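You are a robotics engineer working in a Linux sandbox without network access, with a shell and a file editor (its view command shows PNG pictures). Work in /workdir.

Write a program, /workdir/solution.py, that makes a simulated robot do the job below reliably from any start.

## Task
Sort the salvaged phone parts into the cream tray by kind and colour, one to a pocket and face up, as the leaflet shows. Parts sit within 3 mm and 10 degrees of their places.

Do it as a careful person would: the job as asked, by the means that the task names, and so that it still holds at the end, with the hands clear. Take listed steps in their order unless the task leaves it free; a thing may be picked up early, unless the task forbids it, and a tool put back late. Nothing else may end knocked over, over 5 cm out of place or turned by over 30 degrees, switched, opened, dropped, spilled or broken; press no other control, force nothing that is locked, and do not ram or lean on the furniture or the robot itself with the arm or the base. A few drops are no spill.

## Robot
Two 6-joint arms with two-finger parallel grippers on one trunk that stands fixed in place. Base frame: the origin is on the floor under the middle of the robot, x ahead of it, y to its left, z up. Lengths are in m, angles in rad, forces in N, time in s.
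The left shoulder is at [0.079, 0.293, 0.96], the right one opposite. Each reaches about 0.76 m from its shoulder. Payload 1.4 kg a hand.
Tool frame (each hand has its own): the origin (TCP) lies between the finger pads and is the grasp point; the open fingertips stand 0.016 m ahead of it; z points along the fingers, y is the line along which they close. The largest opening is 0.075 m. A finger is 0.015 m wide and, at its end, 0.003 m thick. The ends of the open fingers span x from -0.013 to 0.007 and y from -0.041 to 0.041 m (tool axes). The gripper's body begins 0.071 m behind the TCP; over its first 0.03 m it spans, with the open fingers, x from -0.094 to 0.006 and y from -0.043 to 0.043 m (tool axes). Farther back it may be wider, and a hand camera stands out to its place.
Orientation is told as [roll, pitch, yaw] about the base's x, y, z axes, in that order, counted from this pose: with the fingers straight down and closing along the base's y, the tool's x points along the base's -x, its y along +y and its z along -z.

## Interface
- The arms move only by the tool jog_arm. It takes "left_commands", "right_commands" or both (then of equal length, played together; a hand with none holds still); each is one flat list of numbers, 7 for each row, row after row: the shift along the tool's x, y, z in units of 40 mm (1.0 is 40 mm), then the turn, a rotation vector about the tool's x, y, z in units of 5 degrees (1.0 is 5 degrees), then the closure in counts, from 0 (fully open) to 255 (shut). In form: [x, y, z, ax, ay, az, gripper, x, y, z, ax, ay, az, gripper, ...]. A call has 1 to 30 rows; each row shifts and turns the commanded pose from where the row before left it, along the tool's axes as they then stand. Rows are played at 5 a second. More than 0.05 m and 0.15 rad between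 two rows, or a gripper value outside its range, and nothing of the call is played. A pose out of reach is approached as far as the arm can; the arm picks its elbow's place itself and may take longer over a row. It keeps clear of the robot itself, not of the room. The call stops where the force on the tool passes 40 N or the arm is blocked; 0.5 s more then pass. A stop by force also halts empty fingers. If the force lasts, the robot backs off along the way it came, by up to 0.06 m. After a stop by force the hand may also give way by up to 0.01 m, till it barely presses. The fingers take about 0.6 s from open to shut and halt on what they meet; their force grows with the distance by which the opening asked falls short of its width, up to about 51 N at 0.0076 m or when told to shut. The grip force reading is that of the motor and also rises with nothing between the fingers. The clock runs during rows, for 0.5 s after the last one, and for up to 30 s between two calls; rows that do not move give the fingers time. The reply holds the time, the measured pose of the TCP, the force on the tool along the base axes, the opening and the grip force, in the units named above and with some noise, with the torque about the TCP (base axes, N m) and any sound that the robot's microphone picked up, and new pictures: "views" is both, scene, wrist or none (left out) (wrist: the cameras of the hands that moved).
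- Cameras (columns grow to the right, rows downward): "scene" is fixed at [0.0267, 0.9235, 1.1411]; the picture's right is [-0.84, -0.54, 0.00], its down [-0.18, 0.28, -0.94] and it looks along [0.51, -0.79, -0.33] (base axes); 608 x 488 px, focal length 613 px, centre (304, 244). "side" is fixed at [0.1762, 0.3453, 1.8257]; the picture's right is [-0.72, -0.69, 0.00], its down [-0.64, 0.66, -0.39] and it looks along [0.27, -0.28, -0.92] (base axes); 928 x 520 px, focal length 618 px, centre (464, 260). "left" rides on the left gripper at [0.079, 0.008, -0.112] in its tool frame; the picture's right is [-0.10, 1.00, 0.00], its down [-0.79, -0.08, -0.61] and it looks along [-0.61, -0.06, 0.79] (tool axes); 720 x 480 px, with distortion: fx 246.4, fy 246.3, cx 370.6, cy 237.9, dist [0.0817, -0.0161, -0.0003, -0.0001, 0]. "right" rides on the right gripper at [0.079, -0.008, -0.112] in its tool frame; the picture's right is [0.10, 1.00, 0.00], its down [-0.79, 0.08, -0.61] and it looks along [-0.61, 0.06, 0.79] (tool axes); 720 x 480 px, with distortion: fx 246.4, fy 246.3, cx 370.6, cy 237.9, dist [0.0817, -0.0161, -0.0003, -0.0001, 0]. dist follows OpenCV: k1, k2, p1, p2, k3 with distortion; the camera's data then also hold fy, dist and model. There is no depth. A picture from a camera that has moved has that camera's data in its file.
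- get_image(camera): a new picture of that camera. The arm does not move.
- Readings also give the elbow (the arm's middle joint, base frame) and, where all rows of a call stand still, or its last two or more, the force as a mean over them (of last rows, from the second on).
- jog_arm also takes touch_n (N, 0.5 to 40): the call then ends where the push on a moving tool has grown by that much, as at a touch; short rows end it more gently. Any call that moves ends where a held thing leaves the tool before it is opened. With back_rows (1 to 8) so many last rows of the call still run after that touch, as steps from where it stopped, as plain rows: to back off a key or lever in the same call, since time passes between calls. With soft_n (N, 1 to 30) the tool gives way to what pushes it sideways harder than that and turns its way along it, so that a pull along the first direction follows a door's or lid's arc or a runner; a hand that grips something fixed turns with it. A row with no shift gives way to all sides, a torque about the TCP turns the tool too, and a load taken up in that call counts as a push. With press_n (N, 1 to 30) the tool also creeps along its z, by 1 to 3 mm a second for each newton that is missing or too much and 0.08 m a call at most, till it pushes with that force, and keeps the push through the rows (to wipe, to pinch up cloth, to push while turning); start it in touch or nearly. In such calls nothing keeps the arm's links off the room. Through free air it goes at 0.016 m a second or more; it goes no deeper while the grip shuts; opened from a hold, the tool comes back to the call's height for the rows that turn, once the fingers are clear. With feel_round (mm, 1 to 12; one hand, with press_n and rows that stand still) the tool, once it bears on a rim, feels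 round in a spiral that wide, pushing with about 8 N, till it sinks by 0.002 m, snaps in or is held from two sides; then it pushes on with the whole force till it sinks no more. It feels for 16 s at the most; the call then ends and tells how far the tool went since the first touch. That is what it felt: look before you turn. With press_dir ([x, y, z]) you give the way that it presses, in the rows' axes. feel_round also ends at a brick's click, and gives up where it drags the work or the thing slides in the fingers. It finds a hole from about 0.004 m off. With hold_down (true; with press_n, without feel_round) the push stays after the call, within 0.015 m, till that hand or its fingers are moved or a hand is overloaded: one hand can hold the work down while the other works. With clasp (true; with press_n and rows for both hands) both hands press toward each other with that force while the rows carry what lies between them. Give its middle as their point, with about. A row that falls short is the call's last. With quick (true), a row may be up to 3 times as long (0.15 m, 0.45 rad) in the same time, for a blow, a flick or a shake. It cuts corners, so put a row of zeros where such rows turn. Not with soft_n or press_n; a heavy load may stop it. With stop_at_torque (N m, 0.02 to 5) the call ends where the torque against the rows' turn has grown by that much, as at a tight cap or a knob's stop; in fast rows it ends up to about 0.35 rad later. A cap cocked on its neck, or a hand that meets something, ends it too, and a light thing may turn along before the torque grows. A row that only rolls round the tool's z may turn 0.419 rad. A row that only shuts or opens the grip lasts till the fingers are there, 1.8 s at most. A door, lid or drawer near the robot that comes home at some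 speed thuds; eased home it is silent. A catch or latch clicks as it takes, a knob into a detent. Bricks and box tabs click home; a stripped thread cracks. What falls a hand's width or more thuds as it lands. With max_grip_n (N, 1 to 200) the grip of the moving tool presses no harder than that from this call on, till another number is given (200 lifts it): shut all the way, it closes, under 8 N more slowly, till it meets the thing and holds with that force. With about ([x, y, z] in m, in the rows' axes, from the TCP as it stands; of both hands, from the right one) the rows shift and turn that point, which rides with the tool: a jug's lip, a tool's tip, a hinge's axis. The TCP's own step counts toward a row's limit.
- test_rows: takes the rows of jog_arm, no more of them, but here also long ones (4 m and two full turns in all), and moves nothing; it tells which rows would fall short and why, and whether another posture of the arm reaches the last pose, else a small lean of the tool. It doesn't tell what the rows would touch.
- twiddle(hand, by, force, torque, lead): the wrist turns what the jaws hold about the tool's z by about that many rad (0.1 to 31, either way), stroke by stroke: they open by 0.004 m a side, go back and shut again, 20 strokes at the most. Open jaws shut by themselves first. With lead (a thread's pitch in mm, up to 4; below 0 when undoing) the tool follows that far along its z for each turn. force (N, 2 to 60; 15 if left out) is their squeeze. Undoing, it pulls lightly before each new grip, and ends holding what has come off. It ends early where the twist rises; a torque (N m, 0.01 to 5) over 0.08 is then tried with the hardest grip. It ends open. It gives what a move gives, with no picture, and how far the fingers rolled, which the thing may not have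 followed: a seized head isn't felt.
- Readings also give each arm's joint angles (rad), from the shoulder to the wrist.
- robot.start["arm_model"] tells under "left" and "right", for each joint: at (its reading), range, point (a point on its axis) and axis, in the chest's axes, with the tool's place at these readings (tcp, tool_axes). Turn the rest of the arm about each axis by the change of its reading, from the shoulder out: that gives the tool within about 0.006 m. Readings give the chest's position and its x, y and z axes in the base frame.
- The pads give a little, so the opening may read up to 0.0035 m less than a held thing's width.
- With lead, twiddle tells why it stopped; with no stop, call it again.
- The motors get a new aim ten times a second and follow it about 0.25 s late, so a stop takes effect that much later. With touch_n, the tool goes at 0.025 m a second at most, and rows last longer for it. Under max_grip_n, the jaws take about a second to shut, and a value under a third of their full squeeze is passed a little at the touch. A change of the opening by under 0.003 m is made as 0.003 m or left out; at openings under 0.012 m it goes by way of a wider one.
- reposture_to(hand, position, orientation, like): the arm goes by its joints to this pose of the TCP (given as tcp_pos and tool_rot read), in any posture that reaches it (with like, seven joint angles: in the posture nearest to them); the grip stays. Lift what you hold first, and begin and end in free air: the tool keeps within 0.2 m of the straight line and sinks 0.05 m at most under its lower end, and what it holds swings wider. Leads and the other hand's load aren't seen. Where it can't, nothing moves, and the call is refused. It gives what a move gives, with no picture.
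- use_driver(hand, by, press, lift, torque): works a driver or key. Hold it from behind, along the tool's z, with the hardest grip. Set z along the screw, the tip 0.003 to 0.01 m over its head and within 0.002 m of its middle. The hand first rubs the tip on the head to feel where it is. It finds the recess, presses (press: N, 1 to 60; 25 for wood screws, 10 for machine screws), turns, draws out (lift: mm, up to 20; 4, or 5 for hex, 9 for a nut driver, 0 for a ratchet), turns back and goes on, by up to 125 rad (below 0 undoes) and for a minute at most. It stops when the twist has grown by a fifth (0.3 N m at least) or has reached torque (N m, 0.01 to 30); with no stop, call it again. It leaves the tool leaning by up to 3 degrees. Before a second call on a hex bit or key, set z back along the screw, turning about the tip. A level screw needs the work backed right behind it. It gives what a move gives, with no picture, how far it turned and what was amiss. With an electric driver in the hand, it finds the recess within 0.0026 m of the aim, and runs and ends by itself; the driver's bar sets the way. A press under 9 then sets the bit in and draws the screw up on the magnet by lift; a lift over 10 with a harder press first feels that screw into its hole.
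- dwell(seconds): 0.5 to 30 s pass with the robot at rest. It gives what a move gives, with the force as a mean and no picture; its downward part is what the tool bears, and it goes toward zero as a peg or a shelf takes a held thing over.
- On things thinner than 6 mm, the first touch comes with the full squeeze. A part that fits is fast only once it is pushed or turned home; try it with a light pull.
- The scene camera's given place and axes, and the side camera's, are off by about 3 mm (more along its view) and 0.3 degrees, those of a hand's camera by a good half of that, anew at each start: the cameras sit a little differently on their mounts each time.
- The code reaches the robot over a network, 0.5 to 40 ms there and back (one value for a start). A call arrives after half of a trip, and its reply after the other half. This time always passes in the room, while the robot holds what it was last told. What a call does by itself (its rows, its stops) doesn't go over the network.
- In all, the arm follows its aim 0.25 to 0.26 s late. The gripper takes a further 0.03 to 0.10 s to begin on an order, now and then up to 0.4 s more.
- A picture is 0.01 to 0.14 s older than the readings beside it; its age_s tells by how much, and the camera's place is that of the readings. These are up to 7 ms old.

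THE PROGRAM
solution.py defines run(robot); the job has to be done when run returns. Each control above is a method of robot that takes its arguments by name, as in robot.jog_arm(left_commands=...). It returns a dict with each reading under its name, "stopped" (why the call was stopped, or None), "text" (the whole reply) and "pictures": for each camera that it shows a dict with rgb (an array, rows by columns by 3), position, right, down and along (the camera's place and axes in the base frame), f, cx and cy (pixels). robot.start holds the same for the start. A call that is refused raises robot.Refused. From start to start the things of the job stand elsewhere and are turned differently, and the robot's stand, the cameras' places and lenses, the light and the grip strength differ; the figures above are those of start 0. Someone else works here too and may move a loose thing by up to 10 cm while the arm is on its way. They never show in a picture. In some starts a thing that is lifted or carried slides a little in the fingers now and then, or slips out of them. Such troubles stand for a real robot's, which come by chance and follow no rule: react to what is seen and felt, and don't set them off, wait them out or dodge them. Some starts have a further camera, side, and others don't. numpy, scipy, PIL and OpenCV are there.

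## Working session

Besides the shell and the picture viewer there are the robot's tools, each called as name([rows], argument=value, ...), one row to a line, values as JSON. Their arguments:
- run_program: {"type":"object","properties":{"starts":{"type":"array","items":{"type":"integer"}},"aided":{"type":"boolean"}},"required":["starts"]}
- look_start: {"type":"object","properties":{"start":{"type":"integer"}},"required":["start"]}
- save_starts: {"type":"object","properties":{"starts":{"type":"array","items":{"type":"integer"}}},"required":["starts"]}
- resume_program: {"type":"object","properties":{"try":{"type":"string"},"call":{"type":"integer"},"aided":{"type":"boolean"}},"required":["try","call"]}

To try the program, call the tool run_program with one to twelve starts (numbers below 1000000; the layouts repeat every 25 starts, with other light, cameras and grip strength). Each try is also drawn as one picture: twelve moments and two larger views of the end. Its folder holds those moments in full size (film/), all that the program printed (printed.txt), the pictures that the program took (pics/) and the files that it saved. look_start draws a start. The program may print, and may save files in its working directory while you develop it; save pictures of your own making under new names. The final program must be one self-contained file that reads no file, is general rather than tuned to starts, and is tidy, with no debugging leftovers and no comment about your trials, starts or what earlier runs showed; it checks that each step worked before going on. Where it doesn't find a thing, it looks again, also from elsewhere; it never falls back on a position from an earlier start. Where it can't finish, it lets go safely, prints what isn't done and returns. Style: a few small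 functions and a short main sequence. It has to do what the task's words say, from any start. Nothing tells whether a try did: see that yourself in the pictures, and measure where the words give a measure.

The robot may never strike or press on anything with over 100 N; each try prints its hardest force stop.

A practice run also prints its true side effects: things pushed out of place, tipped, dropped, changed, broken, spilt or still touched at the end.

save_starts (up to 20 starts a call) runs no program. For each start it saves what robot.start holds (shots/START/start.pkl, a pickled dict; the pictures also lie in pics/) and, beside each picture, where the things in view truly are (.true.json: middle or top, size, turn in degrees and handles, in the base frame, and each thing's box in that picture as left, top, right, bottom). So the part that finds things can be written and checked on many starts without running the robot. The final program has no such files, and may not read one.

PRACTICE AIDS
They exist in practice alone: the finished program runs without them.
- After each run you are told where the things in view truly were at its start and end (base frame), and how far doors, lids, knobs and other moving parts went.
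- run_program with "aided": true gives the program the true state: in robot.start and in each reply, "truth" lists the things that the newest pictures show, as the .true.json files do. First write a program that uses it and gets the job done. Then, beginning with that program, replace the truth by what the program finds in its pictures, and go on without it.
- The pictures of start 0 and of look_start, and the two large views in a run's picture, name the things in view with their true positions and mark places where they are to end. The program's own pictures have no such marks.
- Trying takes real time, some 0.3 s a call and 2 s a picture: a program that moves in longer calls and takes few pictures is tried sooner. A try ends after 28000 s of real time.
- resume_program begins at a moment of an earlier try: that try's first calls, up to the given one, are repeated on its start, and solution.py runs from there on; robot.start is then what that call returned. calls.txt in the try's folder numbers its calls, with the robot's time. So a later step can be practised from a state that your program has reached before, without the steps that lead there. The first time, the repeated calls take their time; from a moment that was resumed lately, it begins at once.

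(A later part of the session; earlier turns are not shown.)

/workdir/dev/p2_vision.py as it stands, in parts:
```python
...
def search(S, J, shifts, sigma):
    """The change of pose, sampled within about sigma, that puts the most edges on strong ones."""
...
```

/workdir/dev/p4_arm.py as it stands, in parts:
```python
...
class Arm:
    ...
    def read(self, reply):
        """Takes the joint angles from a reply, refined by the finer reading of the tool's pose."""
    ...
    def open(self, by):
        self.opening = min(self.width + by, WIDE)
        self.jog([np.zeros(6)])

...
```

```bash
cd /workdir/dev; cat p2_vision.py; cat sm.sh; cat s2.py s3.py s1.py
```

```text
# ---------------------------------------------------------------- pictures

def finger_edges(width):
    """The edges of the fingers that the hand's camera sees, in the tool's frame."""
    lines = MM * np.array([[(-11, 0.05, 9.3), (-26, 0.45, -7.5)], [(6.3, 3.9, 9), (6.3, 7.6, -11)],
                           [(6.3, 10.3, -19), (6.3, 19.6, -41)]])
    return np.array([[*(a + (b - a) * t), *(b - a) / norm(b - a), 0, 0, 0, 0, 0] for side in (1, -1)
                     for a, b in (lines + [0, width / 2, 0]) * [1, side, 1] for t in np.linspace(0, 1, 12)])


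def gripper_hulls(width):
    """Convex sets of points that enclose the gripper, in the tool's frame."""
    finger = np.array([(7, 0, 16), (7, 4, 16), (-8, 0, 15), (7, 9, -14), (-30, 0, -14)]) * MM
    root = np.array([(7, 0, -14), (7, 9, -14), (-30, 0, -14), (7, 26, -57), (7, 26, -75), (-60, 0, -45),
                     (-60, 0, -75), (7, 0, -75)]) * MM
    body = np.array(list(product((12, -94), (-50, 50), (-70, -150)))) * MM
    return [(h + [0, width / 2, 0]) * [1, s, 1] for h in (finger, root) for s in (1, -1)] + [body]


def sample(img, uv):
    uv = uv.astype(np.float32)
    return cv2.remap(img, uv[..., 0], uv[..., 1], cv2.INTER_CUBIC if img.dtype == np.float32 else cv2.INTER_NEAREST)


def developed(rgb, balance=1, sharpening=0):
    """A picture with the camera's grain, colour cast and blur evened out, and its deep shadows lightened."""
    fine, coarse = (cv2.GaussianBlur(np.float32(rgb * balance), (0, 0), blur) for blur in (0.6, 1.6))
    light = cv2.blur(cv2.dilate(coarse.max(2), np.ones((31, 31))), (41, 41))
    return np.maximum(fine + np.float32(sharpening) * (fine - coarse), 0) * (150 / light.clip(90, 150))[..., None]


class View:
    """A hand camera's picture: its pose T, the tray's pose if T was taken from that, and what the hand leaves free."""

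    def __init__(self, picture, mount=None, width=0, corrections=()):
        self.lens, self.T = picture, framed(picture['position'], [picture[k] for k in ('right', 'down', 'along')])
        self.img = developed(picture['rgb'], *corrections)
        self.tray, self.free = None, np.ones(self.img.shape[:2], np.uint8)
        for hull in gripper_hulls(width) if mount is not None else []:
            cv2.fillConvexPoly(self.free, cv2.convexHull(self.pixels(hull, mount).round().astype(np.int32)), 0)
        self.free = cv2.erode(self.free, np.ones((3, 3)), borderValue=0)

    def from_pose(self, T):
        """The same picture, as if taken from T."""
        view = copy(self)
        view.T = T
        return view

    def pixels(self, P, T=None):
        """Where points appear in the picture."""
        T = self.T if T is None else T
        q = (P - T[:3, 3]) @ T[:3, :3]
        x, y = np.moveaxis(q[..., :2] / np.maximum(q[..., 2:], 1e-2), -1, 0)
        k1, k2, p1, p2, _ = self.lens['dist']
        r2 = np.minimum(x * x + y * y, 3.6)
        d = 1 + k1 * r2 + k2 * r2 * r2
        x, y = x * d + 2 * p1 * x * y + p2 * (r2 + 2 * x * x), y * d + p1 * (r2 + 2 * y * y) + 2 * p2 * x * y
        return np.stack([self.lens['f'] * x + self.lens['cx'], self.lens['fy'] * y + self.lens['cy']], -1)

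    def shows(self, E):
        """Which of these points are in sight."""
        return sample(self.free, self.pixels(E[None, :, :3]))[0] > 0

    def steepness(self, P):
        """The sine of the angle at which the camera looks down on points."""
        sight = self.T[:3, 3] - P
        return sight[..., 2] / norm(sight, axis=-1)

    def shows_well(self, part):
        return self.shows(placed(part.T, part.kind.edges)).mean() > 0.85 and self.steepness(part.T[:3, 3]) > 0.42

    def from_above(self, middle, shape):
        """The picture as a map of the level plane through middle, a pixel to the mm, and where that map is of use."""
        xs, ys = ((np.arange(n) - n // 2) * MM for n in shape)
        P = middle + np.stack(np.broadcast_arrays(xs[:, None], ys, 0), -1)
        uv = self.pixels(P)
        return np.maximum(sample(self.img, uv), 0), sample(self.free, uv) * (norm(P - self.T[:3, 3], axis=2) < 0.3)

    @cached_property
    def chart(self):
        """A map of what lies ahead of the camera: its middle, the logarithms of its colours, and where it is of use."""
        middle = np.r_[self.T[:2, 3] + 0.1 * self.T[:2, 2], 0.003]
        img, valid = self.from_above(middle, (341, 421))
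        return middle, np.moveaxis(np.log(img + 12), 2, 0), valid > 0

    def profiles(self, E, T, shifts):
        """Edge strength across each visible model edge, and how far a change of T shifts that edge."""
        P, t = E[:, :3].copy(), E[:, 3:6]
        sight = apply(inv(T), self.T[:3, 3]) - P
        facing = (sight * np.cross(t, [0, 0, 1])).sum(1) / norm(sight, axis=1)
        P[:, 2] -= (facing > 0) * E[:, 6]
        P = apply(T, P)
        uv = self.pixels(P)
        D = np.stack([self.pixels(P + step) - uv for step in np.eye(3) * 1e-5], 2) * 1e5
        n = unit(np.einsum('ijk,ik->ij', D, t @ T[:3, :3].T)[:, ::-1] * [1, -1])
        g = np.einsum('ij,ijk->ik', n, D)
        across = np.arange(shifts[0] - 2, shifts[-1] + 2.1, 0.5)
        colours = sample(self.img, uv[:, None] + across[:, None] * n[:, None])
        step, outside = colours[:, 5:-3] - colours[:, 3:-5], unit(colours[:, :3].mean(1) + 1)
        dye = unit(E[:, 8:] - outside * (E[:, 8:] * outside).sum(1, keepdims=True))  # blind to shadows on the ground
        contrast = np.where(E[:, 7:8] == DYED, 2.2 * dye - 0.22 * outside, E[:, 8:])
        step = np.where(E[:, 8:].any(1)[:, None], np.einsum('ijk,ik->ij', step, contrast), norm(step, axis=2))
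        line = (colours[:, 8:] + colours[:, :-8] - 2 * colours[:, 4:-4]).mean(2)
        seen = (sample(self.free, uv[None])[0] > 0) & ((E[:, 7] != FACING) | (facing > 0.2))
        return np.maximum(np.where(E[:, 7:8] == LINE, line, step), 0)[seen], np.c_[g, np.cross(P - T[:3, 3], g)][seen]


def search(S, J, shifts, sigma):
    """The change of pose, sampled within about sigma, that puts the most edges on strong ones."""
    S, best, dice = S / (S + 30), np.zeros(6), np.random.default_rng(0)
    for spread in (1.3, 0.5, 0.25, 0.12):
        D = best + dice.normal(size=(800, 6)) * sigma * spread
        D[0] = best
        k = np.clip((D @ J.T - shifts[0]) * 2 + 0.5, 0, len(shifts) - 1).astype(int)
        best = D[(S[np.arange(len(S)), k].mean(1) - 0.002 * ((D / sigma) ** 2).sum(1)).argmax()]
    return best


def nearest_peaks(S, shifts):
    """For each edge profile, the shift to a strong peak near its middle, and a weight by its strength."""
    peaks = np.where((S[:, 1:-1] >= S[:, 2:]) & (S[:, 1:-1] > S[:, :-2]), S[:, 1:-1], 0)
    i, k = np.arange(len(S)), (peaks * np.exp(-(shifts[1:-1] / shifts[-1]) ** 2)).argmax(1)
    a, b, c = S[i, k], S[i, k + 1], S[i, k + 2]
    between = 0.25 * np.clip((a - c) / np.minimum(a - 2 * b + c, -1e-6), -1, 1)
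    return shifts[k + 1] + between, np.clip((peaks[i, k] - 6) / 14, 0, 1)


def fit(E, prior, views, sigma, reaches=(8, 3, 2, 1.5)):
    """Moves an edge model onto the pictures. Gives its pose, the share of edges that agree, and the information."""
    T, sigma = prior, np.array(sigma)
    stiffness = np.diag(sigma ** -2)
    for reach in reaches:
        shifts = np.arange(-reach, reach + 0.1, 0.5)
        S, J = (np.vstack(a) for a in zip(*[view.profiles(E, T, shifts) for view in views]))
        if len(S) < 8:
            return prior, 0, np.zeros((6, 6))
        if reach > 4:
            T = moved(T, search(S, J, shifts, sigma))
            continue
        e, weight = nearest_peaks(S, shifts)
        d = np.zeros(6)
        for scale in (0.6, 0.4, 0.3, 0.25):
            w = weight / (1 + ((e - J @ d) / (scale * reach)) ** 2) ** 2 / 0.5 ** 2
            H = J.T @ (w[:, None] * J)
            d = np.linalg.solve(H + stiffness, J.T @ (w * e) - stiffness @ diff(T, prior))
        T = moved(T, d)
    return T, (weight * np.exp(-((e - J @ d) / 0.7) ** 2)).sum() / max(len(S), 20), H


# ---------------------------------------------------------------- finding things

LYING, RESTING = [0.002, 0.002, 0.002, 0.05, 0.05, 0.12], [0.001, 0.001, 0.0008, 0.02, 0.02, 0.1]


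def matches(feature, valid, poly, holes, yaws, least):
    """Poses on a map at which the feature is high in a shape and low around it, with their correlation, best first."""
    half, scores = int(norm(poly, axis=1).max() + 4), []
    feature, valid = (np.pad(m.astype(np.float32), half) for m in (feature, valid))
    for yaw in yaws:
        T = level([0, 0, 0], yaw)
        shape = paint(np.zeros((2 * half + 1,) * 2, np.float32), poly, T, 1)
        window = cv2.dilate(shape, np.ones((7, 7)))
        for hole in holes:
            paint(shape, hole, T, 0)
        n = window.sum()
        shape = (shape - shape.sum() / n) * window
        both, mean, square = (cv2.matchTemplate(m, t / n, cv2.TM_CCORR)
                              for m, t in ((feature, shape), (feature, window), (feature ** 2, window)))
        scores.append(both / np.sqrt((square - mean ** 2 + 0.02) * (shape ** 2).sum() / n))
    best, which = np.max(scores, 0) * valid[half:-half, half:-half], np.argmax(scores, 0)
    peaks = np.argwhere((best == cv2.dilate(best, np.ones((13, 13)))) & (best > least))
    return [(level([*(p - np.array(best.shape) // 2) * MM, 0], yaws[which[*p]]), best[*p])
            for p in sorted(peaks, key=lambda p: -best[*p])]


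def colour_of(kind, T, view):
    """The colour of such a part at T, or None if the picture shows something else. Bezels and modules are black."""
    def logs(spots):
        P = apply(T, np.c_[spots, [kind.face] * len(spots)] * MM)
        return np.log(np.maximum(sample(view.img, view.pixels(P)[None])[0], 0) + 12)

    def off(seen, hue):
        return norm(seen[:, ::2] - seen[:, 1:2] - hue, axis=1)

    seen = logs(kind.spots)
    if kind.hues:
        votes = {colour: (np.minimum(off(seen, hue), off(seen, np.multiply(hue, 1.4))) < 0.14 + 0.3 * norm(hue)).mean()
                 for colour, hue in kind.hues.items()}
        return max(votes, key=votes.get) if max(votes.values()) > 0.2 else None
    if kind is BEZEL_BACK:
        even = np.vstack([logs(kind.spots * r) for r in (0.2, 0.55, 0.9)]).std(0).max() < 0.08
        right = even and off(seen, 0).mean() < 0.3
    elif kind is MODULE_BACK:
        red, green, blue = np.median(seen, 0)
        right = red - green > 0.26 and green - blue > 0.65 and red - blue > 1.06
    elif kind is ON_ITS_SIDE:
        stripe = np.median(logs(kind.spots + [3.4, 0]) - seen, 0)
        right = off(seen, 0).mean() < 0.25 and (stripe @ [[1, 1], [0, 0], [0, -1]] > 0.35).all()
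    else:
        lens, ring, body = (logs(kind.spots * r) for r in (0.14, 0.54, 0.95))
        plain = np.percentile(off(ring, 0), 75) < 0.25 and ((body - ring).mean(1) > 0.15).mean() > 0.7
        right = plain and (np.median(lens, 0) - np.percentile(ring, 30, 0)) @ [-0.5, -0.5, 1] > 0.08
    return 'black' if right else None


def borne_out(part, views):
    """A module lies face down only if most pictures show its orange back on top, not just one from a slant."""
    votes = [bool(colour_of(part.kind, part.T, view)) for view in views
             if part.kind is MODULE_BACK and view.shows_well(part)]
    return not votes or np.mean(votes) > 0.5


def shows_recess(view, holder):
    """Whether a picture shows a wall of the recess that tells a holder's face from its back."""
    T, dips = fit(holder.edges, holder.T, [view], LYING)[0], []
    unsharpened = developed(view.lens['rgb'])  # sharpening would leave dark seams of its own
    for a, b in zip(RECESS, np.roll(RECESS, -1, 0)):
        P = np.linspace(a, b, 14)[2:-2] + np.arange(-1.5, 4, 0.25)[:, None, None] * unit(b - a)[::-1] * [-1, 1]
        uv = view.pixels(apply(T, np.insert(P, 2, HOLDER.face, 2) * MM))
        across = np.log(sample(unsharpened, uv).mean(1).clip(0) + 8)
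        dips.append((np.minimum(across[:8], across[14:]) - across[6:14]).max())
    return max(dips) > 0.12


def slid(T, eye, z):
    """The pose that the eye sees in the same direction at the height z."""
    return pose(eye + (T[:3, 3] - eye) * (z - eye[2]) / (T[2, 3] - eye[2]), T[:3, :3])


def resting(part, T, ground):
    """The pose in which a part at T comes to rest on the ground."""
    P = part.layer(0, -1.2, 2.5) @ T[:3, :3].T
    under = ground[cells(P + T[:3, 3])]
    *slope, z = linprog([0, 0, 1], -np.c_[P[:, :2], np.ones(len(P))], -under, bounds=(-0.8, 0.8)).x
    R = Rotation.align_vectors([[*-np.array(slope), 1]], [T[:3, 2]])[0].as_matrix()
    return pose([*T[:2, 3], z], R @ T[:3, :3])


def refit(part, T, like, view, sigma):
    """Fits a part from the height and tilt of the pose like, with its face where the picture shows that of T."""
    face = np.array([0, 0, part.kind.face * MM])
    T = slid(pose(apply(T, face), like[:3, :3]), view.T[:3, 3], apply(like, face)[2]) @ pose(-face)
    return fit(part.edges, T, [view], sigma, (5, 3, 2, 1.5))[:2]


def aslant(part, T, view, ground):
    """The best fit for a part that may lie on something unknown.

    A module is too small to show its distance: tipped, it is taken to touch the ground.
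    """
    tilts = [(0, 0), *disc(0.35, n=6), *disc(0.7, n=10)]
    likes = [T] + [pose([0, 0, z], turn([*tilt, 0]) @ turn([0, 0, heading(T) + yaw]))
                   for z, tilt, yaw in product((-0.002, 0.004), tilts, (0, 0.8) if part.kind is MODULE else (0,))]
    best = max((refit(part, T, like, view, [0.002] * 3 + [0.1, 0.1, 0.25]) for like in likes), key=lambda f: f[1])[0]
    fits = [refit(part, best, raised(best, dz), view, LYING) for dz in (-0.003, 0, 0.003)]
    best, share = max(fits, key=lambda f: f[1])
    if part.kind is MODULE and best[2, 2] < 0.94:
        underside = apply(best, part.layer(0))
        best = refit(part, best, raised(best, ground[cells(underside)].min() - underside[:, 2].min()), view, RESTING)[0]
    same = [best @ level([0, 0, 0], yaw) for yaw in np.radians(range(0, 360, 360 // part.kind.symmetry))]
    return max(same, key=lambda S: S[:3, 0] @ T[:3, 0]), share


def locate(part, view, ground, spread, enough):
    """A part's pose near part.T and the share of its edges that agree: on the ground, if enough agree with that."""
    reaches = max(5, spread * 3000), 5, 3, 2, 1.5
    T = fit(part.edges, part.T, [view], [spread, spread, 0.001, 0.02, 0.02, 0.1], reaches)[0]
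    shifts = [(0, 0), *disc(0.003, n=6), *disc(0.007, n=8)]
    rests = [resting(part, moved(T, [*shift, 0, 0, 0, 0]), ground) for shift in shifts]
    distinct = {tuple(np.rint(rest[2] * [12, 12, 0, 700])): rest for rest in rests}.values()
    firsts = [refit(part, T, rest, view, RESTING)[0] for rest in distinct]
    fits = [refit(part, S, resting(part, S, ground), view, RESTING) for S in firsts]
    best = max(fits, key=lambda f: f[1] + 0.06 * (f[0][2, 2] > 0.999))
    free = aslant(part, T, view, ground) if best[1] < enough else best
    return free if free[1] > max(best[1] + 0.12, 0.56) else best


def patches(view, ground, kind, feature, least):
    """The poses on the ground at which a feature of the view's chart has a part's shape, with how well it matches."""
    middle, _, valid = view.chart
    yaws = np.radians([0] if kind in (BEZEL, MODULE) else np.arange(0, 360 / kind.symmetry, 12))
    feature = np.where(valid, feature - np.median(feature[valid]), 0)
    for T, score in matches(feature, valid, kind.tinted, kind.holes, yaws, least)[:30]:
        T = pose(middle) @ T
        for _ in range(2):
            T = slid(T, view.T[:3, 3], ground[cells(T[:3, 3])] + kind.face * MM)
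        if view.shows_well(Part(kind, None, T := raised(T, -kind.face * MM))):
            yield T, score


def best_turn(part, view, turns, sigma, reaches):
    """The best fit of a part, tried at each of these turns in degrees."""
    starts = [part.T @ level([0, 0, 0], yaw) for yaw in np.radians(turns)]
    return max((fit(part.edges, T, [view], sigma, (*reaches, 5, 3, 2, 1.5))[:2] for T in starts), key=lambda f: f[1])


def find_parts(view, ground, lost):
    """The parts that a picture seems to show, with how well each matched. Kinds named as lost may also lie tumbled."""
    (red, green, blue), found = view.chart[1], []
    ungreen = 2 * red - 5.2 * green + 2.8 * blue
    features = [
        (BOARD, -blue, 0.38), (BOARD, ungreen, 0.38), (BOARD_BACK, -blue, 0.5), (BOARD_BACK, ungreen, 0.5),
        (HOLDER, red - np.minimum(green, blue), 0.35), (BEZEL, -green, 0.38),
        (BEZEL_BACK, -2 * green, 0.5), (BEZEL_BACK, 4 * (blue - red), 0.5), (BEZEL_BACK, red - blue, 0.5),
        (MODULE, 3 * blue - 1.5 * (red + green), 0.29), (ON_ITS_SIDE, 2 * red - 1.2 * blue, 0.3),
        (MODULE_BACK, red - blue, 0.5)]
    for kind, feature, least in features:
        for T, score in patches(view, ground, kind, feature, least) if kind.name in lost or not kind.tumbled else ():
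            if colour := colour_of(kind, T, view):
                turns = (0, 22, 45, 68) if kind in (BEZEL, MODULE) else (0, 180)
                T, share = best_turn(Part(kind, colour, T), view, turns, LYING, ())
                found += [(Part(kind, colour, T, share * score), score)] if share > 0.27 else []
    return sorted(found, key=lambda f: -f[0].trust)


def find_strays(view, ground, sort, known):
    """Like find_parts, for a lost flat part: it is tried on the dark patches that the known outlines don't cover."""
    middle, logs, valid = view.chart
    darkness, found = -logs.min(0), []
    for outline, T in known:
        paint(darkness, outline, pose(-middle) @ slid(T, view.T[:3, 3], middle[2]), np.median(darkness[valid]))
    for kind in (BOARD, BOARD_BACK) if sort.kind is BOARD else (sort.kind,):
        for T, score in islice(patches(view, ground, kind, darkness, 0.4), 2):
            part = Part(kind, sort.colour, T, score)
            turns = (0, 22, 45, 68) if kind is BEZEL else (-20, 0, 20, 160, 180, 200)
            part.T, share = best_turn(part, view, turns, np.multiply(LYING, 1.5), (10,))
            found += [(part, score)] if share > 0.22 else []
    return found


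def find_mat(views):
    """The pose of the blue mat in these pictures, or None."""
    total, count = np.zeros(MAP), np.zeros(MAP)
    for view in views:
        img, valid = view.from_above([0, 0, MAT_TOP], MAP)
        total, count = total + valid * np.log((img[..., 2] + 12) / (img[..., 0] + 12)), count + valid
    if not count.any():
        return None
    blueness = total / np.maximum(count, 1)
    blue = (blueness > np.percentile(blueness[count > 0], 35) + 0.3) & (count > 0)
    blue = cv2.morphologyEx(blue.T.astype(np.uint8), cv2.MORPH_OPEN, np.ones((9, 9)))
    for outline in cv2.findContours(blue, cv2.RETR_EXTERNAL, cv2.CHAIN_APPROX_SIMPLE)[0]:
        a, b, c, _ = sorted((cv2.boxPoints(cv2.minAreaRect(outline)) - np.array(MAP) // 2) * MM, key=lambda p: p[0])
        if abs(norm(a - b) - 0.19) < 0.012 and norm(c - a) > 0.22:
            yaw = np.arctan((a - b)[0] / (b - a)[1])
            return level([*(a + b) / 2, 0], yaw) @ pose([0.16, 0, 0])
#!/bin/sh
# short summary
for d in /workdir/runs/$1; do echo "== $d"; grep "FAILED\|STOPPED\|SOUND\|NOT SEATED\|TRAY MOVED\|SURVEY\|EXAMINE\|CHECK\|END\|settle False\|go failed\|FINAL.*False" $d/notes.txt | sed 's/  */ /g; s/\[ /[/g' | cut -c1-110 | head -${2:-40}; done
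import sys,json,glob,cv2,numpy as np
sys.path.insert(0,'/workdir')
import solution as M
out=[]
for d in sorted(glob.glob(f'../runs/{sys.argv[1]}')):
    F=sorted(glob.glob(d+'/pics/*.json'),key=lambda f:int(f.split('/')[-1].split('_')[0]))
    best=None
    for f in F[::-1][:14]:
        c=json.load(open(f));
        if 'dist' not in c: continue
        c['rgb']=np.ascontiguousarray(cv2.imread(f[:-4]+'png')[...,::-1]);v=M.View(c)
        best=best or []
        best.append((f,v))
    # the picture whose camera is farthest left looks at the bezels and modules
    f,v=max(best[:7],key=lambda b:b[1].T[1,3]-2*b[1].T[0,3]*0-abs(b[1].T[2,3]-.9)*0-0.5*b[1].T[0,3])
    im=cv2.imread(f[:-4]+'png')[60:400,130:620];im=cv2.resize(im,None,fx=1.05,fy=1.05)
    cv2.putText(im,d[-3:]+' #'+f.split('/')[-1][:-5]+' of '+F[-1].split('/')[-1][:-5],(3,16),0,.6,(0,0,255),2);out.append(im)
while len(out)%3: out.append(out[0]*0)
cv2.imwrite('m1.png',np.vstack([np.hstack(out[i:i+3]) for i in range(0,len(out),3)]))
import sys,json,glob,cv2,numpy as np
sys.path.insert(0,'/workdir')
import solution as M
# top-down map of the bezel and module pockets from the last pictures of each try, with the pockets' places marked
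out=[]
for d in sorted(sum((glob.glob(f'../runs/{a}') for a in sys.argv[1:]),[])):
    F=sorted(glob.glob(d+'/pics/*left.json'),key=lambda f:int(f.split('/')[-1].split('_')[0]))
    best=[]
    for f in F[::-1][:8]:
        c=json.load(open(f));c['rgb']=np.ascontiguousarray(cv2.imread(f[:-4]+'png')[...,::-1]);v=M.View(c)
        dark=cv2.GaussianBlur(c['rgb'],(0,0),2)
        L=np.vstack([M.placed(p.T,p.edges[::3]) for p in M.POCKETS])
        best.append((f,v))
    f,v=min(best[:6],key=lambda b:b[1].T[0,3]-.5*b[1].T[1,3]+3*abs(b[1].T[1,0]**2-1))
    im=cv2.imread(f[:-4]+'png')[20:300,150:600];im=cv2.resize(im,None,fx=1.15,fy=1.15)
    cv2.putText(im,d[-3:]+' #'+f.split('/')[-1][:-5],(3,16),0,.6,(0,0,255),2);out.append(im)
while len(out)%3: out.append(out[0]*0)
cv2.imwrite('m1.png',np.vstack([np.hstack(out[i:i+3]) for i in range(0,len(out),3)]))
import sys,json,glob,cv2,numpy as np
d=sys.argv[1];p=np.array(list(map(float,sys.argv[2:5])));a,b,step=map(int,sys.argv[5:8]);R=int(sys.argv[8]) if len(sys.argv)>8 else 90
ims=[]
for f in sorted(glob.glob(f'../runs/{d}/pics/*.json'),key=lambda f:int(f.split('/')[-1].split('_')[0])):
    i=int(f.split('/')[-1].split('_')[0])
    if not a<=i<=b: continue
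    c=json.load(open(f));q=np.array([c['right'],c['down'],c['along']])@(p-c['position'])
    if q[2]<0.02 or np.linalg.norm(q)>.22: continue
    u,v=(q[:2]/q[2]*c['f']+[c['cx'],c['cy']]).astype(int)
    if not(0<u<720 and 0<v<480): continue
    ims.append((i,f,u,v))
print(len(ims))
out=[]
for i,f,u,v in ims[::step][:30]:
    im=cv2.copyMakeBorder(cv2.imread(f[:-4]+'png'),R,R,R,R,0)[v:v+2*R,u:u+2*R]
    im=cv2.resize(im,(260,260),interpolation=cv2.INTER_CUBIC);cv2.putText(im,str(i),(3,16),0,.6,(0,0,255),2);out.append(im)
while len(out)%6: out.append(out[0]*0)
cv2.imwrite('m1.png',np.vstack([np.hstack(out[i:i+6]) for i in range(0,len(out),6)]))
```

```bash
cd /workdir/dev; cat p4_arm.py; ls ../runs | tail -40; free -m
```

```text
# ---------------------------------------------------------------- arms

JOINTS = [0, 1, 3, 4, 5, 6]
DOWN = np.diag([-1.0, 1.0, -1.0])
TRUNK, WIDE, GRIP_FORCE, WORK_HEIGHT = 0.2, 0.075, 12, 0.727
# In the tool's frame: the fingers' foremost corner, the camera, the hand's underside, and what comes nearest the trunk.
TIP, CAMERA = np.array([0.007, 0, 0.016]), np.array([0.079, 0, -0.112])
BELLY = np.array([(-0.092 * t - 0.008, y, 0.015 - 0.083 * t)
                  for t in np.linspace(0.5, 1, 10) for y in np.linspace(-0.045, 0.045, 15)])
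BULK = np.array([(x, y, z) for x, z in ((0.06, -0.15), (-0.1, -0.1)) for y in (-0.02, 0.02)])
# How far friction and weight keep each joint off its aim, how unevenly it stops, and the play in the first joint.
LAG, SAG = np.array([4.5, 18.5, 8.5, 6, 7, 7]) / 1000, np.array([0, 4, 0, 1, 0, 0]) / 1000
SCATTER, BACKLASH = np.array([2, 3, 4.5, 3, 2.5, 2]) / 1000, 0.0033
# An arm's reading errors: six joint offsets, the hand's pose on the wrist, the size of the play, the place of the base.
ERROR_SIGMA = np.r_[[0.015] * 6, [0.005] * 3, [0.04] * 3, 0.4, 0.2, 0.2, 0.005]
DRIFT = np.diag((np.minimum(ERROR_SIGMA, 0.015) / 3) ** 2)  # how much they may have changed if a picture disagrees
FOUND = 0.42  # the share of a model's edges that must agree with a picture
MODEL_NOISE = np.diag(np.square([0.0008] * 3 + [0.0035] * 3))


def hand(tip, yaw=0.0, lean=0.0):
    """The tool's pose with the fingertips at tip, pointing down and, by lean, ahead."""
    R = turn([0, 0, yaw]) @ turn([0, -lean, 0]) @ DOWN
    return pose(np.asarray(tip) - R @ TIP, R)


def hindmost(T):
    return apply(T, BULK)[:, 0].min()


class Arm:
    """One arm. It learns from its camera where the hand truly is, and allows for friction when it moves."""

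    def __init__(self, robot, side):
        self.robot, self.side, self.sign = robot, side, 1 if side == 'left' else -1
        model = robot.start['arm_model'][side]
        chest = framed(robot.start['chest position'], robot.start['chest axes'])
        self.zero, self.limits = np.array(model['at'])[JOINTS], np.array(model['range'])[JOINTS]
        self.points = apply(chest, np.array(model['point'])[JOINTS])
        self.axes = np.array(model['axis'])[JOINTS] @ chest[:3, :3].T
        self.axes /= norm(self.axes, axis=1, keepdims=True)
        self.tool = chest @ framed(model['tcp'], model['tool_axes'])
        self.errors, self.doubt = np.r_[np.zeros(15), -WORK_HEIGHT], np.diag(ERROR_SIGMA ** 2)
        self.fix, self.slack, self.opening, self.q, self.parked = np.eye(4), 0.0, WIDE, self.zero, False
        self.read(robot.start)
        self.aim, self.steps, self.urge, self.mishaps, self.corrections = self.q, 0, np.zeros(6), [], ()
        self.mount = self.given_mount = inv(self.forward(self.q)[0]) @ View(robot.start['pictures'][side]).T

    def forward(self, q):
        """The tool's pose as read at the joint angles q, and its Jacobian."""
        T, axes, points = np.eye(4), [], []
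        for R, axis, point in zip(turn(self.axes * (q - self.zero)[:, None]), self.axes, self.points):
            axes.append(T[:3, :3] @ axis)
            points.append(apply(T, point))
            T = T @ pose(point - R @ point, R)
        T = T @ self.tool
        return T, np.hstack([np.cross(axes, T[:3, 3] - points), axes]).T

    def model(self, q, slack, errors):
        """The hand's pose at the readings q, given the play and the reading errors."""
        T, J = self.forward(q + errors[:6] + np.eye(6)[0] * slack * (1 + errors[12]))
        return pose(errors[13:]) @ T @ moved(np.eye(4), errors[6:12]), J

    def true(self, q):
        """The best guess of the hand's pose: the model, corrected by the last picture."""
        T, J = self.model(q, self.slack, self.errors)
        return self.fix @ T, J

    @property
    def T(self):
        return self.true(self.q)[0]

    @property
    def base(self):
        return self.errors[13:]

    def solve(self, T, place, q):
        """The joint angles near q at which the function place gives T, or None."""
        for _ in range(15):
            F, J = place(q)
            e = diff(T, F)
            if abs(e).max() < 2e-5:
                return q
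            d = np.linalg.solve(J.T @ J + 1e-6 * np.eye(6), J.T @ e)
            q = np.clip(q + d / max(1, abs(d).max() / 0.7), *self.limits.T)

    def joints(self, T, margin=0.015):
        """The readings at which the hand is truly at T with the elbow bent, as a straight arm sways, or None."""
        dx, dy = (T[:3, 3] - self.base - self.points[0])[:2]
        azimuth = np.arctan2(dy, dx)
        roll = (heading(T) - azimuth + np.pi) % (2 * np.pi) - np.pi
        q = self.solve(T, self.true, np.array([-azimuth * self.sign, 0.8, 1.4, 0.5, 1.57, roll * self.sign]))
        inside = q is not None and (abs(q - self.limits.mean(1)) < np.ptp(self.limits, axis=1) / 2 - margin).all()
        if inside and q[2] > 0.42 + 2 * margin:
            return q

    def strain(self, T):
        """How awkward a pose is: infinite out of reach or near leaflet, table or trunk, and higher after a mishap."""
        beyond = apply(T, TIP)[0] - 0.055
        near_leaflet = abs(T[1, 3]) < 0.25 and np.arcsin(T[0, 2]) < min(0.53, max(9 * beyond, 4 * beyond) - 0.02)
        near_table = T[2, 0] < -0.78 or apply(T, BELLY[-15:])[:, 2].min() < 0.018
        near_trunk = hindmost(T) - self.base[0] < TRUNK
        if near_leaflet or near_table or near_trunk or (q := self.joints(T, 0.12)) is None:
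            return np.inf
        limits = (abs(2 * (q - self.limits.mean(1)) / np.ptp(self.limits, axis=1)) ** 4).sum() / 2
        mishaps = sum(np.exp(-norm(diff(T, M) * [20, 20, 0, 4, 4, 4]) ** 2) for M in self.mishaps)
        return limits + 0.25 / (q[2] - 0.4) + mishaps

    def read(self, reply):
        """Takes the joint angles from a reply, refined by the finer reading of the tool's pose."""
        R = Rotation.from_euler('xyz', reply[self.side + '_tool_rot']).as_matrix() @ DOWN
        T = pose(reply[self.side + '_tcp_pos'], R)
        q = np.array(reply[self.side + '_joint angles'])[JOINTS]
        F, J = self.forward(q)
        weights = np.array([20, 20, 20, 4, 4, 4])
        A, b = np.vstack([J * weights[:, None], np.eye(6)]), np.r_[diff(T, F) * weights, np.zeros(6)]
        q = q + np.linalg.lstsq(A, b, rcond=None)[0]
        self.slack = np.clip(self.slack + self.q[0] - q[0], -BACKLASH, BACKLASH)
        self.q, self.width = q, reply[self.side + '_grip_width']

    def jog(self, steps, **options):
        """Plays these rows with the present opening. False if the arm was halted."""
        rows = [float(v) for step in steps for v in (*step, 255 * (1 - self.opening / WIDE))]
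        try:
            reply = self.robot.jog_arm(**{self.side + '_commands': rows}, views='none', **options)
            self.read(reply)
            halted = reply['stopped'] or 'out of reach' in reply['text']
        except self.robot.Refused:
            halted = True
        if halted:
            self.aim, self.steps = self.q, 0
        return not halted

    def drive(self, aim):
        """Commands the pose of the joint angles aim, clear of the trunk and slowly near the ground. False if halted."""
        A, *rough, B = (self.forward(q)[0] for q in np.linspace(self.aim, aim, 7))
        landing = B[2, 3] < A[2, 3] and apply(self.true(aim)[0], TIP)[2] < 0.002
        pace = 0.0025 if landing else 0.012
        sideways = 6 * max(map(gap, [A] + rough, rough + [B]))
        n = int(max(sideways / 0.035, abs(A - B)[2, 3] / pace, abs(aim - self.aim).sum() / 0.14)) + 1
        path = [self.forward(q)[0] for q in np.linspace(self.aim, aim, n + 1)]
        least = min(TRUNK + 0.005, hindmost(A), hindmost(B))
        path = [pose([max(0, least - hindmost(T)), 0, z - T[2, 3]]) @ T
                for T, z in zip(path, np.linspace(A[2, 3], B[2, 3], n + 1))]
        steps = [diff(inv(a) @ b, np.eye(4)) / ([0.04] * 3 + [np.radians(5)] * 3) for a, b in zip(path, path[1:] + [B])]
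        self.aim = aim
        return all(self.jog(steps[i:i + 30]) for i in range(0, len(steps), 30))

    def step(self, change):
        """Turns the joints by change, allowing for friction, and learns from the result where the robot's aim lies."""
        way, before = np.sign(change) * (abs(change) > 0.001), self.q
        urge = np.maximum(self.urge * way, 0)
        if not self.drive(self.q + change + way * (LAG + urge) - SAG):
            return False
        turned = (self.q - before) * way > 0.001
        self.steps, self.urge = self.steps + 1, way * np.minimum(urge + 0.003, 0.018) * ~turned
        surprise = np.clip(self.q + way * LAG - SAG - self.aim, -0.02, 0.02)
        self.aim = self.aim + turned * surprise * max(0.12, 1 / (self.steps + 0.5))
        return True

    def miss(self, T):
        """From the fingertips' pose to theirs at T."""
        return diff(T @ pose(TIP), self.T @ pose(TIP))

    def go(self, T, within=0.008, tries=4):
        if gap(T, self.T) > 0.05:
            self.fix = np.eye(4)
        for _ in range(tries):
            q = self.joints(T)
            if q is None or not self.step(q - self.q):
                return False
            if norm(self.miss(T)[:3]) < within:
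                return True
        return False

    def settle(self, T, within, depth, tries=16):
        """Creeps up on T, to within so much sideways and in height. As joints stop unevenly, it turns few of them."""
        weights = 1 / np.array([within, within, depth, 0.05, 0.05, 0.045])
        if norm(self.miss(T)[3:]) > 0.12 and not self.go(raised(T, 0.01)):
            return False
        for leeway in np.linspace(1, 1.7, tries):
            F, J = self.true(self.q)
            miss = self.miss(T) * weights
            if max(norm(miss[:2]), *abs(miss[2:])) < leeway:
                return True
            J = np.vstack([J[:3] + np.cross(J[3:].T, F[:3, :3] @ TIP).T, J[3:]]) * weights[:, None]
            changes = [np.linalg.pinv(J * used) @ miss * used for used in list(product((0, 1), repeat=6))[1:]]
            costs = [norm(miss - J @ d) ** 2 + norm(J * (SCATTER * (d != 0) + 0.1 * abs(d))) ** 2 / 2 for d in changes]
            if not self.step(changes[np.argmin(costs)]):
                break
        self.steps = 0
        return False

    def shut(self):
        self.opening = 0
        self.jog([np.zeros(6)], max_grip_n=GRIP_FORCE)

    def open(self, by):
        self.opening = min(self.width + by, WIDE)
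        self.jog([np.zeros(6)])

    def reckoned(self, view):
        return self.model(view.q, view.slack, self.errors)[0]

    def look(self):
        """A picture from this hand, placed by the readings."""
        picture = self.robot.get_image(camera=self.side)['pictures'][self.side]
        view = View(picture, self.mount, self.width, self.corrections)
        q = self.solve(view.T @ inv(self.given_mount), self.forward, self.q)
        view.q, view.slack = self.q if q is None else q, self.slack
        view.T = self.fix @ self.reckoned(view) @ self.mount
        return view

    def find_fingers(self, view):
        """Sets where the camera sits on the hand, from the outlines of the open fingers."""
        bare = View(view.lens)
        bare.T = self.given_mount
        T, share, _ = fit(finger_edges(self.width), np.eye(4), [bare], [0.002] * 3 + [0.003] * 3, (9, 3, 2, 1.5))
        if share > 0.6:
            view.T = view.T @ inv(self.mount) @ inv(T) @ self.given_mount
            self.mount = inv(T) @ self.given_mount
        return share > 0.6

    def sight(self, view, landmarks):
        """The hand's pose by the landmarks in a picture, the share that agree (None if few show), the information."""
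        centre = pose((view.T @ inv(self.mount))[:3, 3])
        steepness = view.steepness(landmarks[:, :3]) * view.shows(landmarks)
        landmarks = landmarks[steepness > np.clip(np.sort(steepness)[-80], 0.25, 0.4)]
        if len(landmarks) < 40:
            return None, None, None
        E, sigma = placed(inv(centre), landmarks), np.repeat([0.0025, 0.008], 3)
        near, far = (fit(E, centre, [view], sigma * spread, (*reaches, 5, 3, 2, 1.5))
                     for spread, reaches in ((1, [12]), (2, [20, 8])))
        T, share, H = far if far[1] > max(near[1] + 0.15, 0.5 if len(landmarks) > 100 else 0.65) else near
        return centre @ inv(T) @ view.T @ inv(self.mount), share, H

    def learn(self, view, seen, H, drift=0):
        """Updates the reading errors from the hand's pose, seen with information H. False if they can't explain it."""
        noise, errors, doubt = inv(H + np.eye(6)) + MODEL_NOISE, self.errors, self.doubt + drift
        for _ in range(4):
            F = self.model(view.q, view.slack, errors)[0]
            J = np.array([diff(self.model(view.q, view.slack, errors + d)[0], F) * 1e5 for d in np.eye(16) * 1e-5]).T
            surprise, weight = diff(seen, F) + J @ (errors - self.errors), inv(J @ doubt @ J.T + noise)
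            gain = doubt @ J.T @ weight
            before, errors = errors, self.errors + gain @ surprise
            if abs(errors - before).max() < 0.005:
                break
        if surprise @ weight @ surprise > 40:
            return False
        self.errors, self.doubt = errors, doubt - gain @ J @ doubt
        return True

    def adopt(self, view, seen, H):
        """Takes the hand's pose from a picture, as far as that tells it better than the readings."""
        F = self.reckoned(view)
        T = moved(F, np.linalg.solve(H + inv(MODEL_NOISE) / 2, H @ diff(seen, F)))
        view.T, self.fix = T @ self.mount, T @ inv(F)
044_start141
044_start143
044_start144
045_start142
045_start145
045_start146
045_start147
045_start148
045_start150
045_start152
045_start153
045_start154
045_start155
045_start156
045_start199
046_start157
046_start158
046_start159
046_start160
046_start161
046_start162
046_start163
046_start164
046_start165
046_start166
046_start167
046_start168
051_start161
052_start161
052_start169
052_start170
052_start171
052_start172
052_start305
052_start312
052_start317
052_start322
052_start333
052_start336
052_start354
               total        used        free      shared  buff/cache   available
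Mem:            3984         433        3191          13         634        3550
Swap:              0           0           0
```

```bash
cd /workdir/dev; cat > s14.py <<'E'
import glob,re,sys,numpy as np
rows=[]
for d in sorted(glob.glob('../runs/0[345]*')):
    try: L=open(d+'/notes.txt').read().split('\n')
    except FileNotFoundError: continue
    cur=None
    for l in L:
        if 'PLAN' in l: cur={'run':d[8:],'plan':re.sub(r' +',' ',l)}
        elif cur is None: continue
        elif 'in hand' in l and 'wide' in l:
            m=re.search(r'in hand \[(.*?)\] ([\d.]+) wide \[(.*?)\] ([\d.]+)',l)
            cur['n']=np.array(m[1].split(),float);cur['ns']=float(m[2]);cur['w']=np.array(m[3].split(),float);cur['ws']=float(m[4])
        elif 'LIES' in l and 'n' in cur:
            m=re.search(r'LIES (.*?) \[(.*?)\] (.*)',l);cur['kind']=m[1].split()[-1];cur['lies']=np.array(m[2].split(),float);cur['res']=m[3];rows.append(cur);cur=None
        elif 'FAILED' in l and 'n' in cur:
            cur['kind']='module' if 'module' in cur['plan'] else 'x';cur['lies']=None;cur['res']=l;rows.append(cur);cur=None
for kind in ('module','bezel','holder','board'):
    R=[r for r in rows if r['kind']==kind and r['res'] in('seated','NOT SEATED')]
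    W=[r for r in R if r['ws']>max(.5,r['ns']+.08)]
    print(kind,len(R),'bad',sum(r['res']!='seated' for r in R),'| wide',len(W),'bad',sum(r['res']!='seated' for r in W))
    if kind=='module':
        for r in W: print('  ',r['run'],r['n'][[0,2,4]],r['ns'],r['w'],r['ws'],r['lies'][:3],r['res'],re.search(r"\(.*\)",r['plan'])[0])
        print(' narrow bad')
        for r in R:
            if r not in W and r['res']!='seated': print('  ',r['run'],r['n'][[0,2,4]],r['ns'],r['w'],r['ws'],r['lies'][:3],re.search(r"\(.*\)",r['plan'])[0]) if not any(r is w for w in W) else 0
E
sed -i 's/if r not in W and r/if not any(r is w for w in W) and r/' s14.py; python s14.py
```

```text
module 530 bad 45 | wide 37 bad 5
   030_start89 [ 0.6  0.4 -0.5] 0.19 [  3.5   4.6 -36.1] 0.54 [-0.8 -0.1  0.4] seated ('left', 8, 0, 0)
   031_start83 [ -0.9  -0.3 -23.9] 0.47 [ -3.3   3.5 -59.5] 0.55 [ 1.2 -0.3 -0. ] seated ('right', 36, 3, 0)
   031_start84 [  0.1  -0.2 -53.2] 0.42 [  1.9  -3.8 -78.5] 0.55 [-3.3  0.4  1.3] NOT SEATED ('left', 32, 3, 0)
   034_start86 [  0.1   0.3 -14.8] 0.48 [ -1.7   2.7 -74.6] 0.58 [ 0.   0.5 -0. ] seated ('left', 8, 3, 0)
   035_start101 [ -0.8  -0.7 -75.1] 0.39 [  -2.7    1.5 -187.5] 0.59 [ 0.5 -0.2  0.3] seated ('left', 16, 3, 0)
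   035_start91 [0.2 0.3 6.4] 0.41 [  2.   -0.9 197.4] 0.58 [0.5 0.1 0.4] seated ('left', 16, 0, 0)
   035_start94 [-0.7 -0.6  7.4] 0.51 [  1.3  -4.7 -29.3] 0.64 [-0.5 -0.1  0.3] seated ('left', 16, 3, 0)
   035_start99 [-2.7 -1.4 18.9] 0.46 [ -2.3  -1.4 107.9] 0.56 [-0.2  0.1 -0.1] seated ('left', 22, 3, 0)
   037_start104 [  0.7   0.1 -17.1] 0.35 [ 2.2 -1.6 26.4] 0.52 [-0.3 -1.   0.2] seated ('left', 8, 2, 0)
   037_start105 [-0.1 -0.1  6. ] 0.26 [  4.9  -0.5 -63.4] 0.63 [1.6 0.2 0. ] seated ('left', 16, 3, 0)
   037_start126 [-0.5 -0.5 35.6] 0.46 [  1.3  -3.3 177.8] 0.56 [ 4.  -0.1  1.6] NOT SEATED ('left', 22, 3, 0)
   038_start124 [1.1 0.8 6.6] 0.47 [  2.5   0.8 233.1] 0.61 [-0.1  0.8 -0.1] seated ('left', 22, 3, 0)
   038_start126 [ -0.7  -0.8 -10.4] 0.48 [  1.5  -4.5 -19. ] 0.56 [ 0.  -0.6  0.2] seated ('left', 16, 2, 0)
   040_start104 [-1.9 -1.1  9. ] 0.5 [  -1.2   -3.8 -102.3] 0.59 [1.1 0.1 0.1] seated ('left', 8, 3, 0, 0)
   040_start104 [  0.6  -0.  -25.7] 0.52 [  2.9  -3.6 -14.9] 0.61 [-0.1  0.4  0.1] seated ('left', 8, 3, 0, 0)
   040_start124 [0.5 0.6 4.9] 0.25 [  4.4   2.5 -26.4] 0.7 [ 0.1 -1.1  0.1] seated ('left', 22, 3, 0, 0)
   040_start124 [  1.9   1.1 -22.6] 0.38 [  4.    0.6 171.3] 0.63 [-0.   0.6 -0.1] seated ('left', 22, 3, 0, 0)
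   041_start116 [  2.5   1.3 -42.7] 0.48 [  6.4  -5.5 -30.3] 0.56 [0.8 0.2 0. ] seated ('left', 27, 3, 0, 0)
   042_start121 [  1.8   1.1 -37.6] 0.46 [ -0.2   4.8 -65.1] 0.55 [-1.6  0.3 -0.2] seated ('left', 8, 0, 0, 0)
   042_start122 [ -0.6  -0.6 -18. ] 0.35 [  4.2   0.2 -50.4] 0.63 [-0.4  0.3  0.1] seated ('left', 22, 3, 0, 0)
   042_start151 [ 0.7  0.6 16.8] 0.3 [  4.7   1.2 -94.6] 0.74 [0.6 0.2 0. ] seated ('left', 16, 0, 3, 0)
   042_start151 [-0.2  0.  13.1] 0.3 [ 5.7 -1.2 -3.4] 0.51 [-1.   0.2 -0. ] seated ('left', 8, 3, 3, 0)
   043_start151 [ 0.9  0.6 -6.7] 0.39 [   0.5   -1.2 -171.7] 0.53 [-0.9 -0.7 -0. ] seated ('left', 8, 3, 3, 0)
   044_start134 [ -0.2  -0.5 -42.7] 0.47 [  2.4  -5.1 -48.2] 0.57 [ 0.1 -0.4 -0. ] seated ('left', 27, 3, 0, 0)
   044_start141 [-0.8 -0.5 13.5] 0.59 [  1.2  -2.1 217. ] 0.67 [ 0.3 -0.7  0. ] seated ('left', 8, 3, 0, 0)
   045_start146 [-0.6 -0.1  0.9] 0.44 [ -2.8   3.2 -47.1] 0.53 [-0.3  0.1 -0.1] seated ('left', 8, 3, 0, 0)
   045_start152 [ 0.2  0.4 33.4] 0.53 [  1.6  -1.1 146.7] 0.62 [ 0.2 -0.6 -0. ] seated ('left', 16, 0, 0, 0)
   051_start161 [-0.1 -0.3 12.4] 0.58 [ 2.1 -4.4 12.5] 0.66 [-1.3 -0.   0.1] seated ('left', 8, 3, 0, 0)
   051_start161 [ 0.6  0.5 15.7] 0.44 [  1.    2.  222.9] 0.65 [ 0.9  0.2 -0. ] seated ('left', 8, 0, 0, 0)
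   052_start161 [ 0.   0.3 28.3] 0.6 [  0.4   0.6 108.5] 0.69 [ 1.  -0.   0.3] NOT SEATED ('left', 8, 3, 0, 0)
   052_start161 [ 0.4  0.6 34.4] 0.54 [  0.6   1.5 163.6] 0.69 [ 0.1 -0.5 -0.1] seated ('left', 8, 3, 0, 0)
   052_start161 [ 0.4  0.4 -0.7] 0.47 [-1.000e-01  2.800e+00  1.466e+02] 0.64 [0.5 0.3 0.1] seated ('left', 8, 0, 0, 0)
   052_start170 [-1.1 -0.8  2. ] 0.5 [  0.3  -4.2 -58.3] 0.61 [0.  0.2 0.1] seated ('left', 16, 2, 0, 0)
   052_start322 [ 0.2  0.5 23.8] 0.51 [1.400e+00 1.000e-01 1.858e+02] 0.68 [-2.9  0.2  1. ] NOT SEATED ('left', 16, 3, 0, 0)
   052_start322 [  1.    0.6 -20.6] 0.48 [  -0.7    2.1 -174.3] 0.6 [-0.4  0.3 -0. ] seated ('left', 16, 2, 3, 0)
   052_start333 [ -0.1   0.3 -30.4] 0.59 [  -1.4    1.5 -126.7] 0.67 [0.5 0.3 0.1] seated ('left', 8, 0, 0, 0)
   052_start336 [ 0.2  0.2 11. ] 0.5 [  1.2   1.1 259.8] 0.74 [-2.7  0.2  1.3] NOT SEATED ('left', 8, 3, 0, 0)
 narrow bad
   030_start76 [ -1.1  -1.1 -39.7] 0.55 [ -0.6  -2.1 -53.7] 0.58 [ 4.6 -0.2  2.2] ('left', 16, 3, 0)
   030_start76 [-0.4 -0.  -0.5] 0.55 [ -1.6   1.9 -21.8] 0.57 [ 4.6 -1.1  1.6] ('right', 36, 3, 0)
   030_start97 [ -1.1  -0.5 -15. ] 0.62 [ -1.9   0.9 -30.5] 0.63 [ 4.1 -0.7  2.2] ('left', 27, 3, 0)
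   031_start77 [ 0.4  0.3 -4.4] 0.44 [ -1.3   3.  -20.1] 0.47 [5.4 0.2 1.5] ('left', 36, 0, 0)
   031_start78 [ -0.4  -0.5 -26.5] 0.52 [ -0.   -1.1 -36.1] 0.54 [-3.9  0.4  1.8] ('left', 36, 3, 0)
   031_start78 [ 0.2  0.2 36.2] 0.5 [  2.1  -1.8 178. ] 0.58 [-0.5 -4.2  5.3] ('left', 8, 0, 3)
   031_start80 [ -1.1  -0.5 -10.7] 0.5 [ -2.8   2.1 -30. ] 0.55 [ 3.8 -0.2  2.2] ('left', 32, 0, 0)
   034_start88 [  1.2   0.7 -14. ] 0.45 [  0.4   1.7 -42.7] 0.46 [0.2 4.9 1.4] ('right', 39, 1, 1)
   034_start90 [  0.4   0.  -43. ] 0.55 [  0.6  -0.6 -59.8] 0.56 [-0.8  2.9  1.6] ('right', 39, 0, 1)
   035_start91 [  1.    0.2 -29.8] 0.51 [  2.6  -2.4 -20.1] 0.55 [-3.4  0.9  1.3] ('left', 27, 3, 0)
   035_start93 [-0.1 -0.1  1.3] 0.53 [ -1.2   1.4 -69.2] 0.53 [ 5.5 -1.   3. ] ('left', 27, 1, 0)
   035_start98 [-2.8 -1.6 11.6] 0.5 [ -3.   -2.5 -94.2] 0.58 [4.2 0.4 1.7] ('left', 16, 3, 0)
   037_start104 [ -0.4  -0.5 -12.6] 0.58 [ 1.1 -2.7 -5.1] 0.58 [3.3 0.1 1.6] ('left', 16, 3, 0)
   037_start104 [-0.3  0.  68. ] 0.56 [ 0.1 -0.7 94.9] 0.6 [-1.   3.6  8.8] ('right', 50, 0, 1)
   037_start126 [-0.6 -0.5 -3.2] 0.52 [ 1.3 -3.3 80. ] 0.55 [ 1.3 -0.1 -0.1] ('left', 16, 3, 0)
   040_start149 [  1.5   0.5 -31.7] 0.57 [  3.   -2.  -31.5] 0.6 [-2.8  0.1  1.3] ('left', 27, 3, 0, 0.5)
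   041_start112 [  0.2  -0.  -11.2] 0.72 [ 0.5 -0.4 -8.9] 0.74 [ 0.6  0.2 -0. ] ('left', -27, 3, 1, 0)
   041_start112 [-0.1  0.1  5.7] 0.54 [-0.6  0.8  1.1] 0.54 [ 1.1 -3.5  1.7] ('left', 8, 0, 3, 0)
   041_start117 [ -0.1  -0.1 -13.2] 0.53 [ -1.1   1.  -71.9] 0.56 [0.4 3.7 1.5] ('right', 16, 3, 1, 0)
   041_start117 [ 0.3  0.3 28.4] 0.53 [  1.4  -0.5 162.9] 0.6 [-3.7 -0.3  1.3] ('left', 22, 0, 0, 0)
   042_start119 [-1.  -0.8 -5.3] 0.48 [  0.8  -4.  -17.1] 0.53 [4.1 0.5 1.5] ('left', 16, 3, 0, 0)
   042_start121 [ 0.5  0.5 -3.4] 0.45 [ -0.4   2.1 -21.1] 0.47 [0.7 3.5 2. ] ('right', 27, 3, 1, 0)
   042_start122 [ -1.5  -1.2 -38.3] 0.54 [  -2.4   -0.  -125. ] 0.6 [ 3.3 -0.2  1.5] ('left', 22, 3, 0, 0)
   042_start123 [  0.3   0.3 -12.1] 0.75 [  0.    0.7 -17.9] 0.76 [-2.6  0.4  1.5] ('left', -20, 3, 3, 0)
   042_start125 [ 0.1  0.2 18.1] 0.62 [-0.3  1.  20.8] 0.63 [ 3.4 -0.6  1.4] ('left', 22, 3, 0, 0)
   042_start130 [-1.6 -1.  -3.3] 0.56 [ -2.2  -0.2 -19.7] 0.57 [ 3.6 -0.1  1.4] ('left', 22, 0, 0, 0)
   043_start123 [-0.6 -0.1  2.9] 0.62 [ -1.8   1.3 -26. ] 0.65 [-2.4  0.7  1.7] ('left', -20, 3, 3, 0)
   044_start137 [-0.6 -0.4 -6. ] 0.69 [-0.6 -0.5 -7.6] 0.71 [-2.4 -0.9  1.4] ('left', -27, 3, 1, 0)
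   044_start141 [  0.   -0.4 -32.3] 0.56 [  2.   -3.6 -21.3] 0.56 [-3.1 -0.3  2. ] ('left', 27, 3, 0, 0)
   045_start147 [ -2.1  -1.2 -18. ] 0.47 [ -3.2   0.4 -36.1] 0.5 [ 5.5 -1.3  1.6] ('left', 27, 3, 0, 0)
   045_start148 [  1.2   0.5 -18.9] 0.62 [ 2.5 -1.4 -4. ] 0.59 [ 3.7 -0.9  1.7] ('left', 22, 0, 0, 0)
   045_start155 [-0.3  0.   9.9] 0.61 [-0.9  1.   7.7] 0.61 [ 5.5 -0.6  1.8] ('left', 22, 0, 0, 0)
   051_start161 [ -0.1  -0.1 -17. ] 0.45 [ -0.6   0.6 -70.9] 0.48 [0.4 0.7 0.1] ('left', 0, 0, 0, 0)
   052_start161 [  0.4   0.5 -31.1] 0.58 [  -0.7    1.5 -125.3] 0.64 [-3.3  0.4  1.3] ('left', 8, 3, 0, 0)
   052_start171 [-2.2 -1.1 15.3] 0.44 [ -4.2   2.  -44.4] 0.49 [0.1 4.6 1.6] ('right', 27, 3, 1, 0)
   052_start172 [ -2.2  -1.6 -13.9] 0.52 [ -1.5  -2.8 -16.1] 0.54 [0.6 0.1 3.5] ('left', 22, 3, 0, 0)
   052_start305 [0.8 0.7 3.8] 0.59 [0.  2.1 2.4] 0.64 [ 4.1 -0.3  1.4] ('left', 22, 0, 0, 0)
   052_start312 [-0.7 -0.7  6.1] 0.67 [-0.5 -1.1 -5.5] 0.68 [ 0.6  0.8 -0. ] ('left', -27, 0, 1, 0)
   052_start322 [ -1.1  -0.7 -37.8] 0.63 [ -1.8   0.3 -55.9] 0.66 [-2.3 -0.6  0.9] ('left', 22, 3, 0, 0)
   052_start336 [1.1 0.4 3.4] 0.59 [ 1.5 -0.2 17.2] 0.61 [-2.9 -1.3  1.7] ('left', 0, 3, 1, 0)
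bezel 442 bad 37 | wide 47 bad 5
holder 641 bad 27 | wide 31 bad 2
board 635 bad 13 | wide 6 bad 1
```

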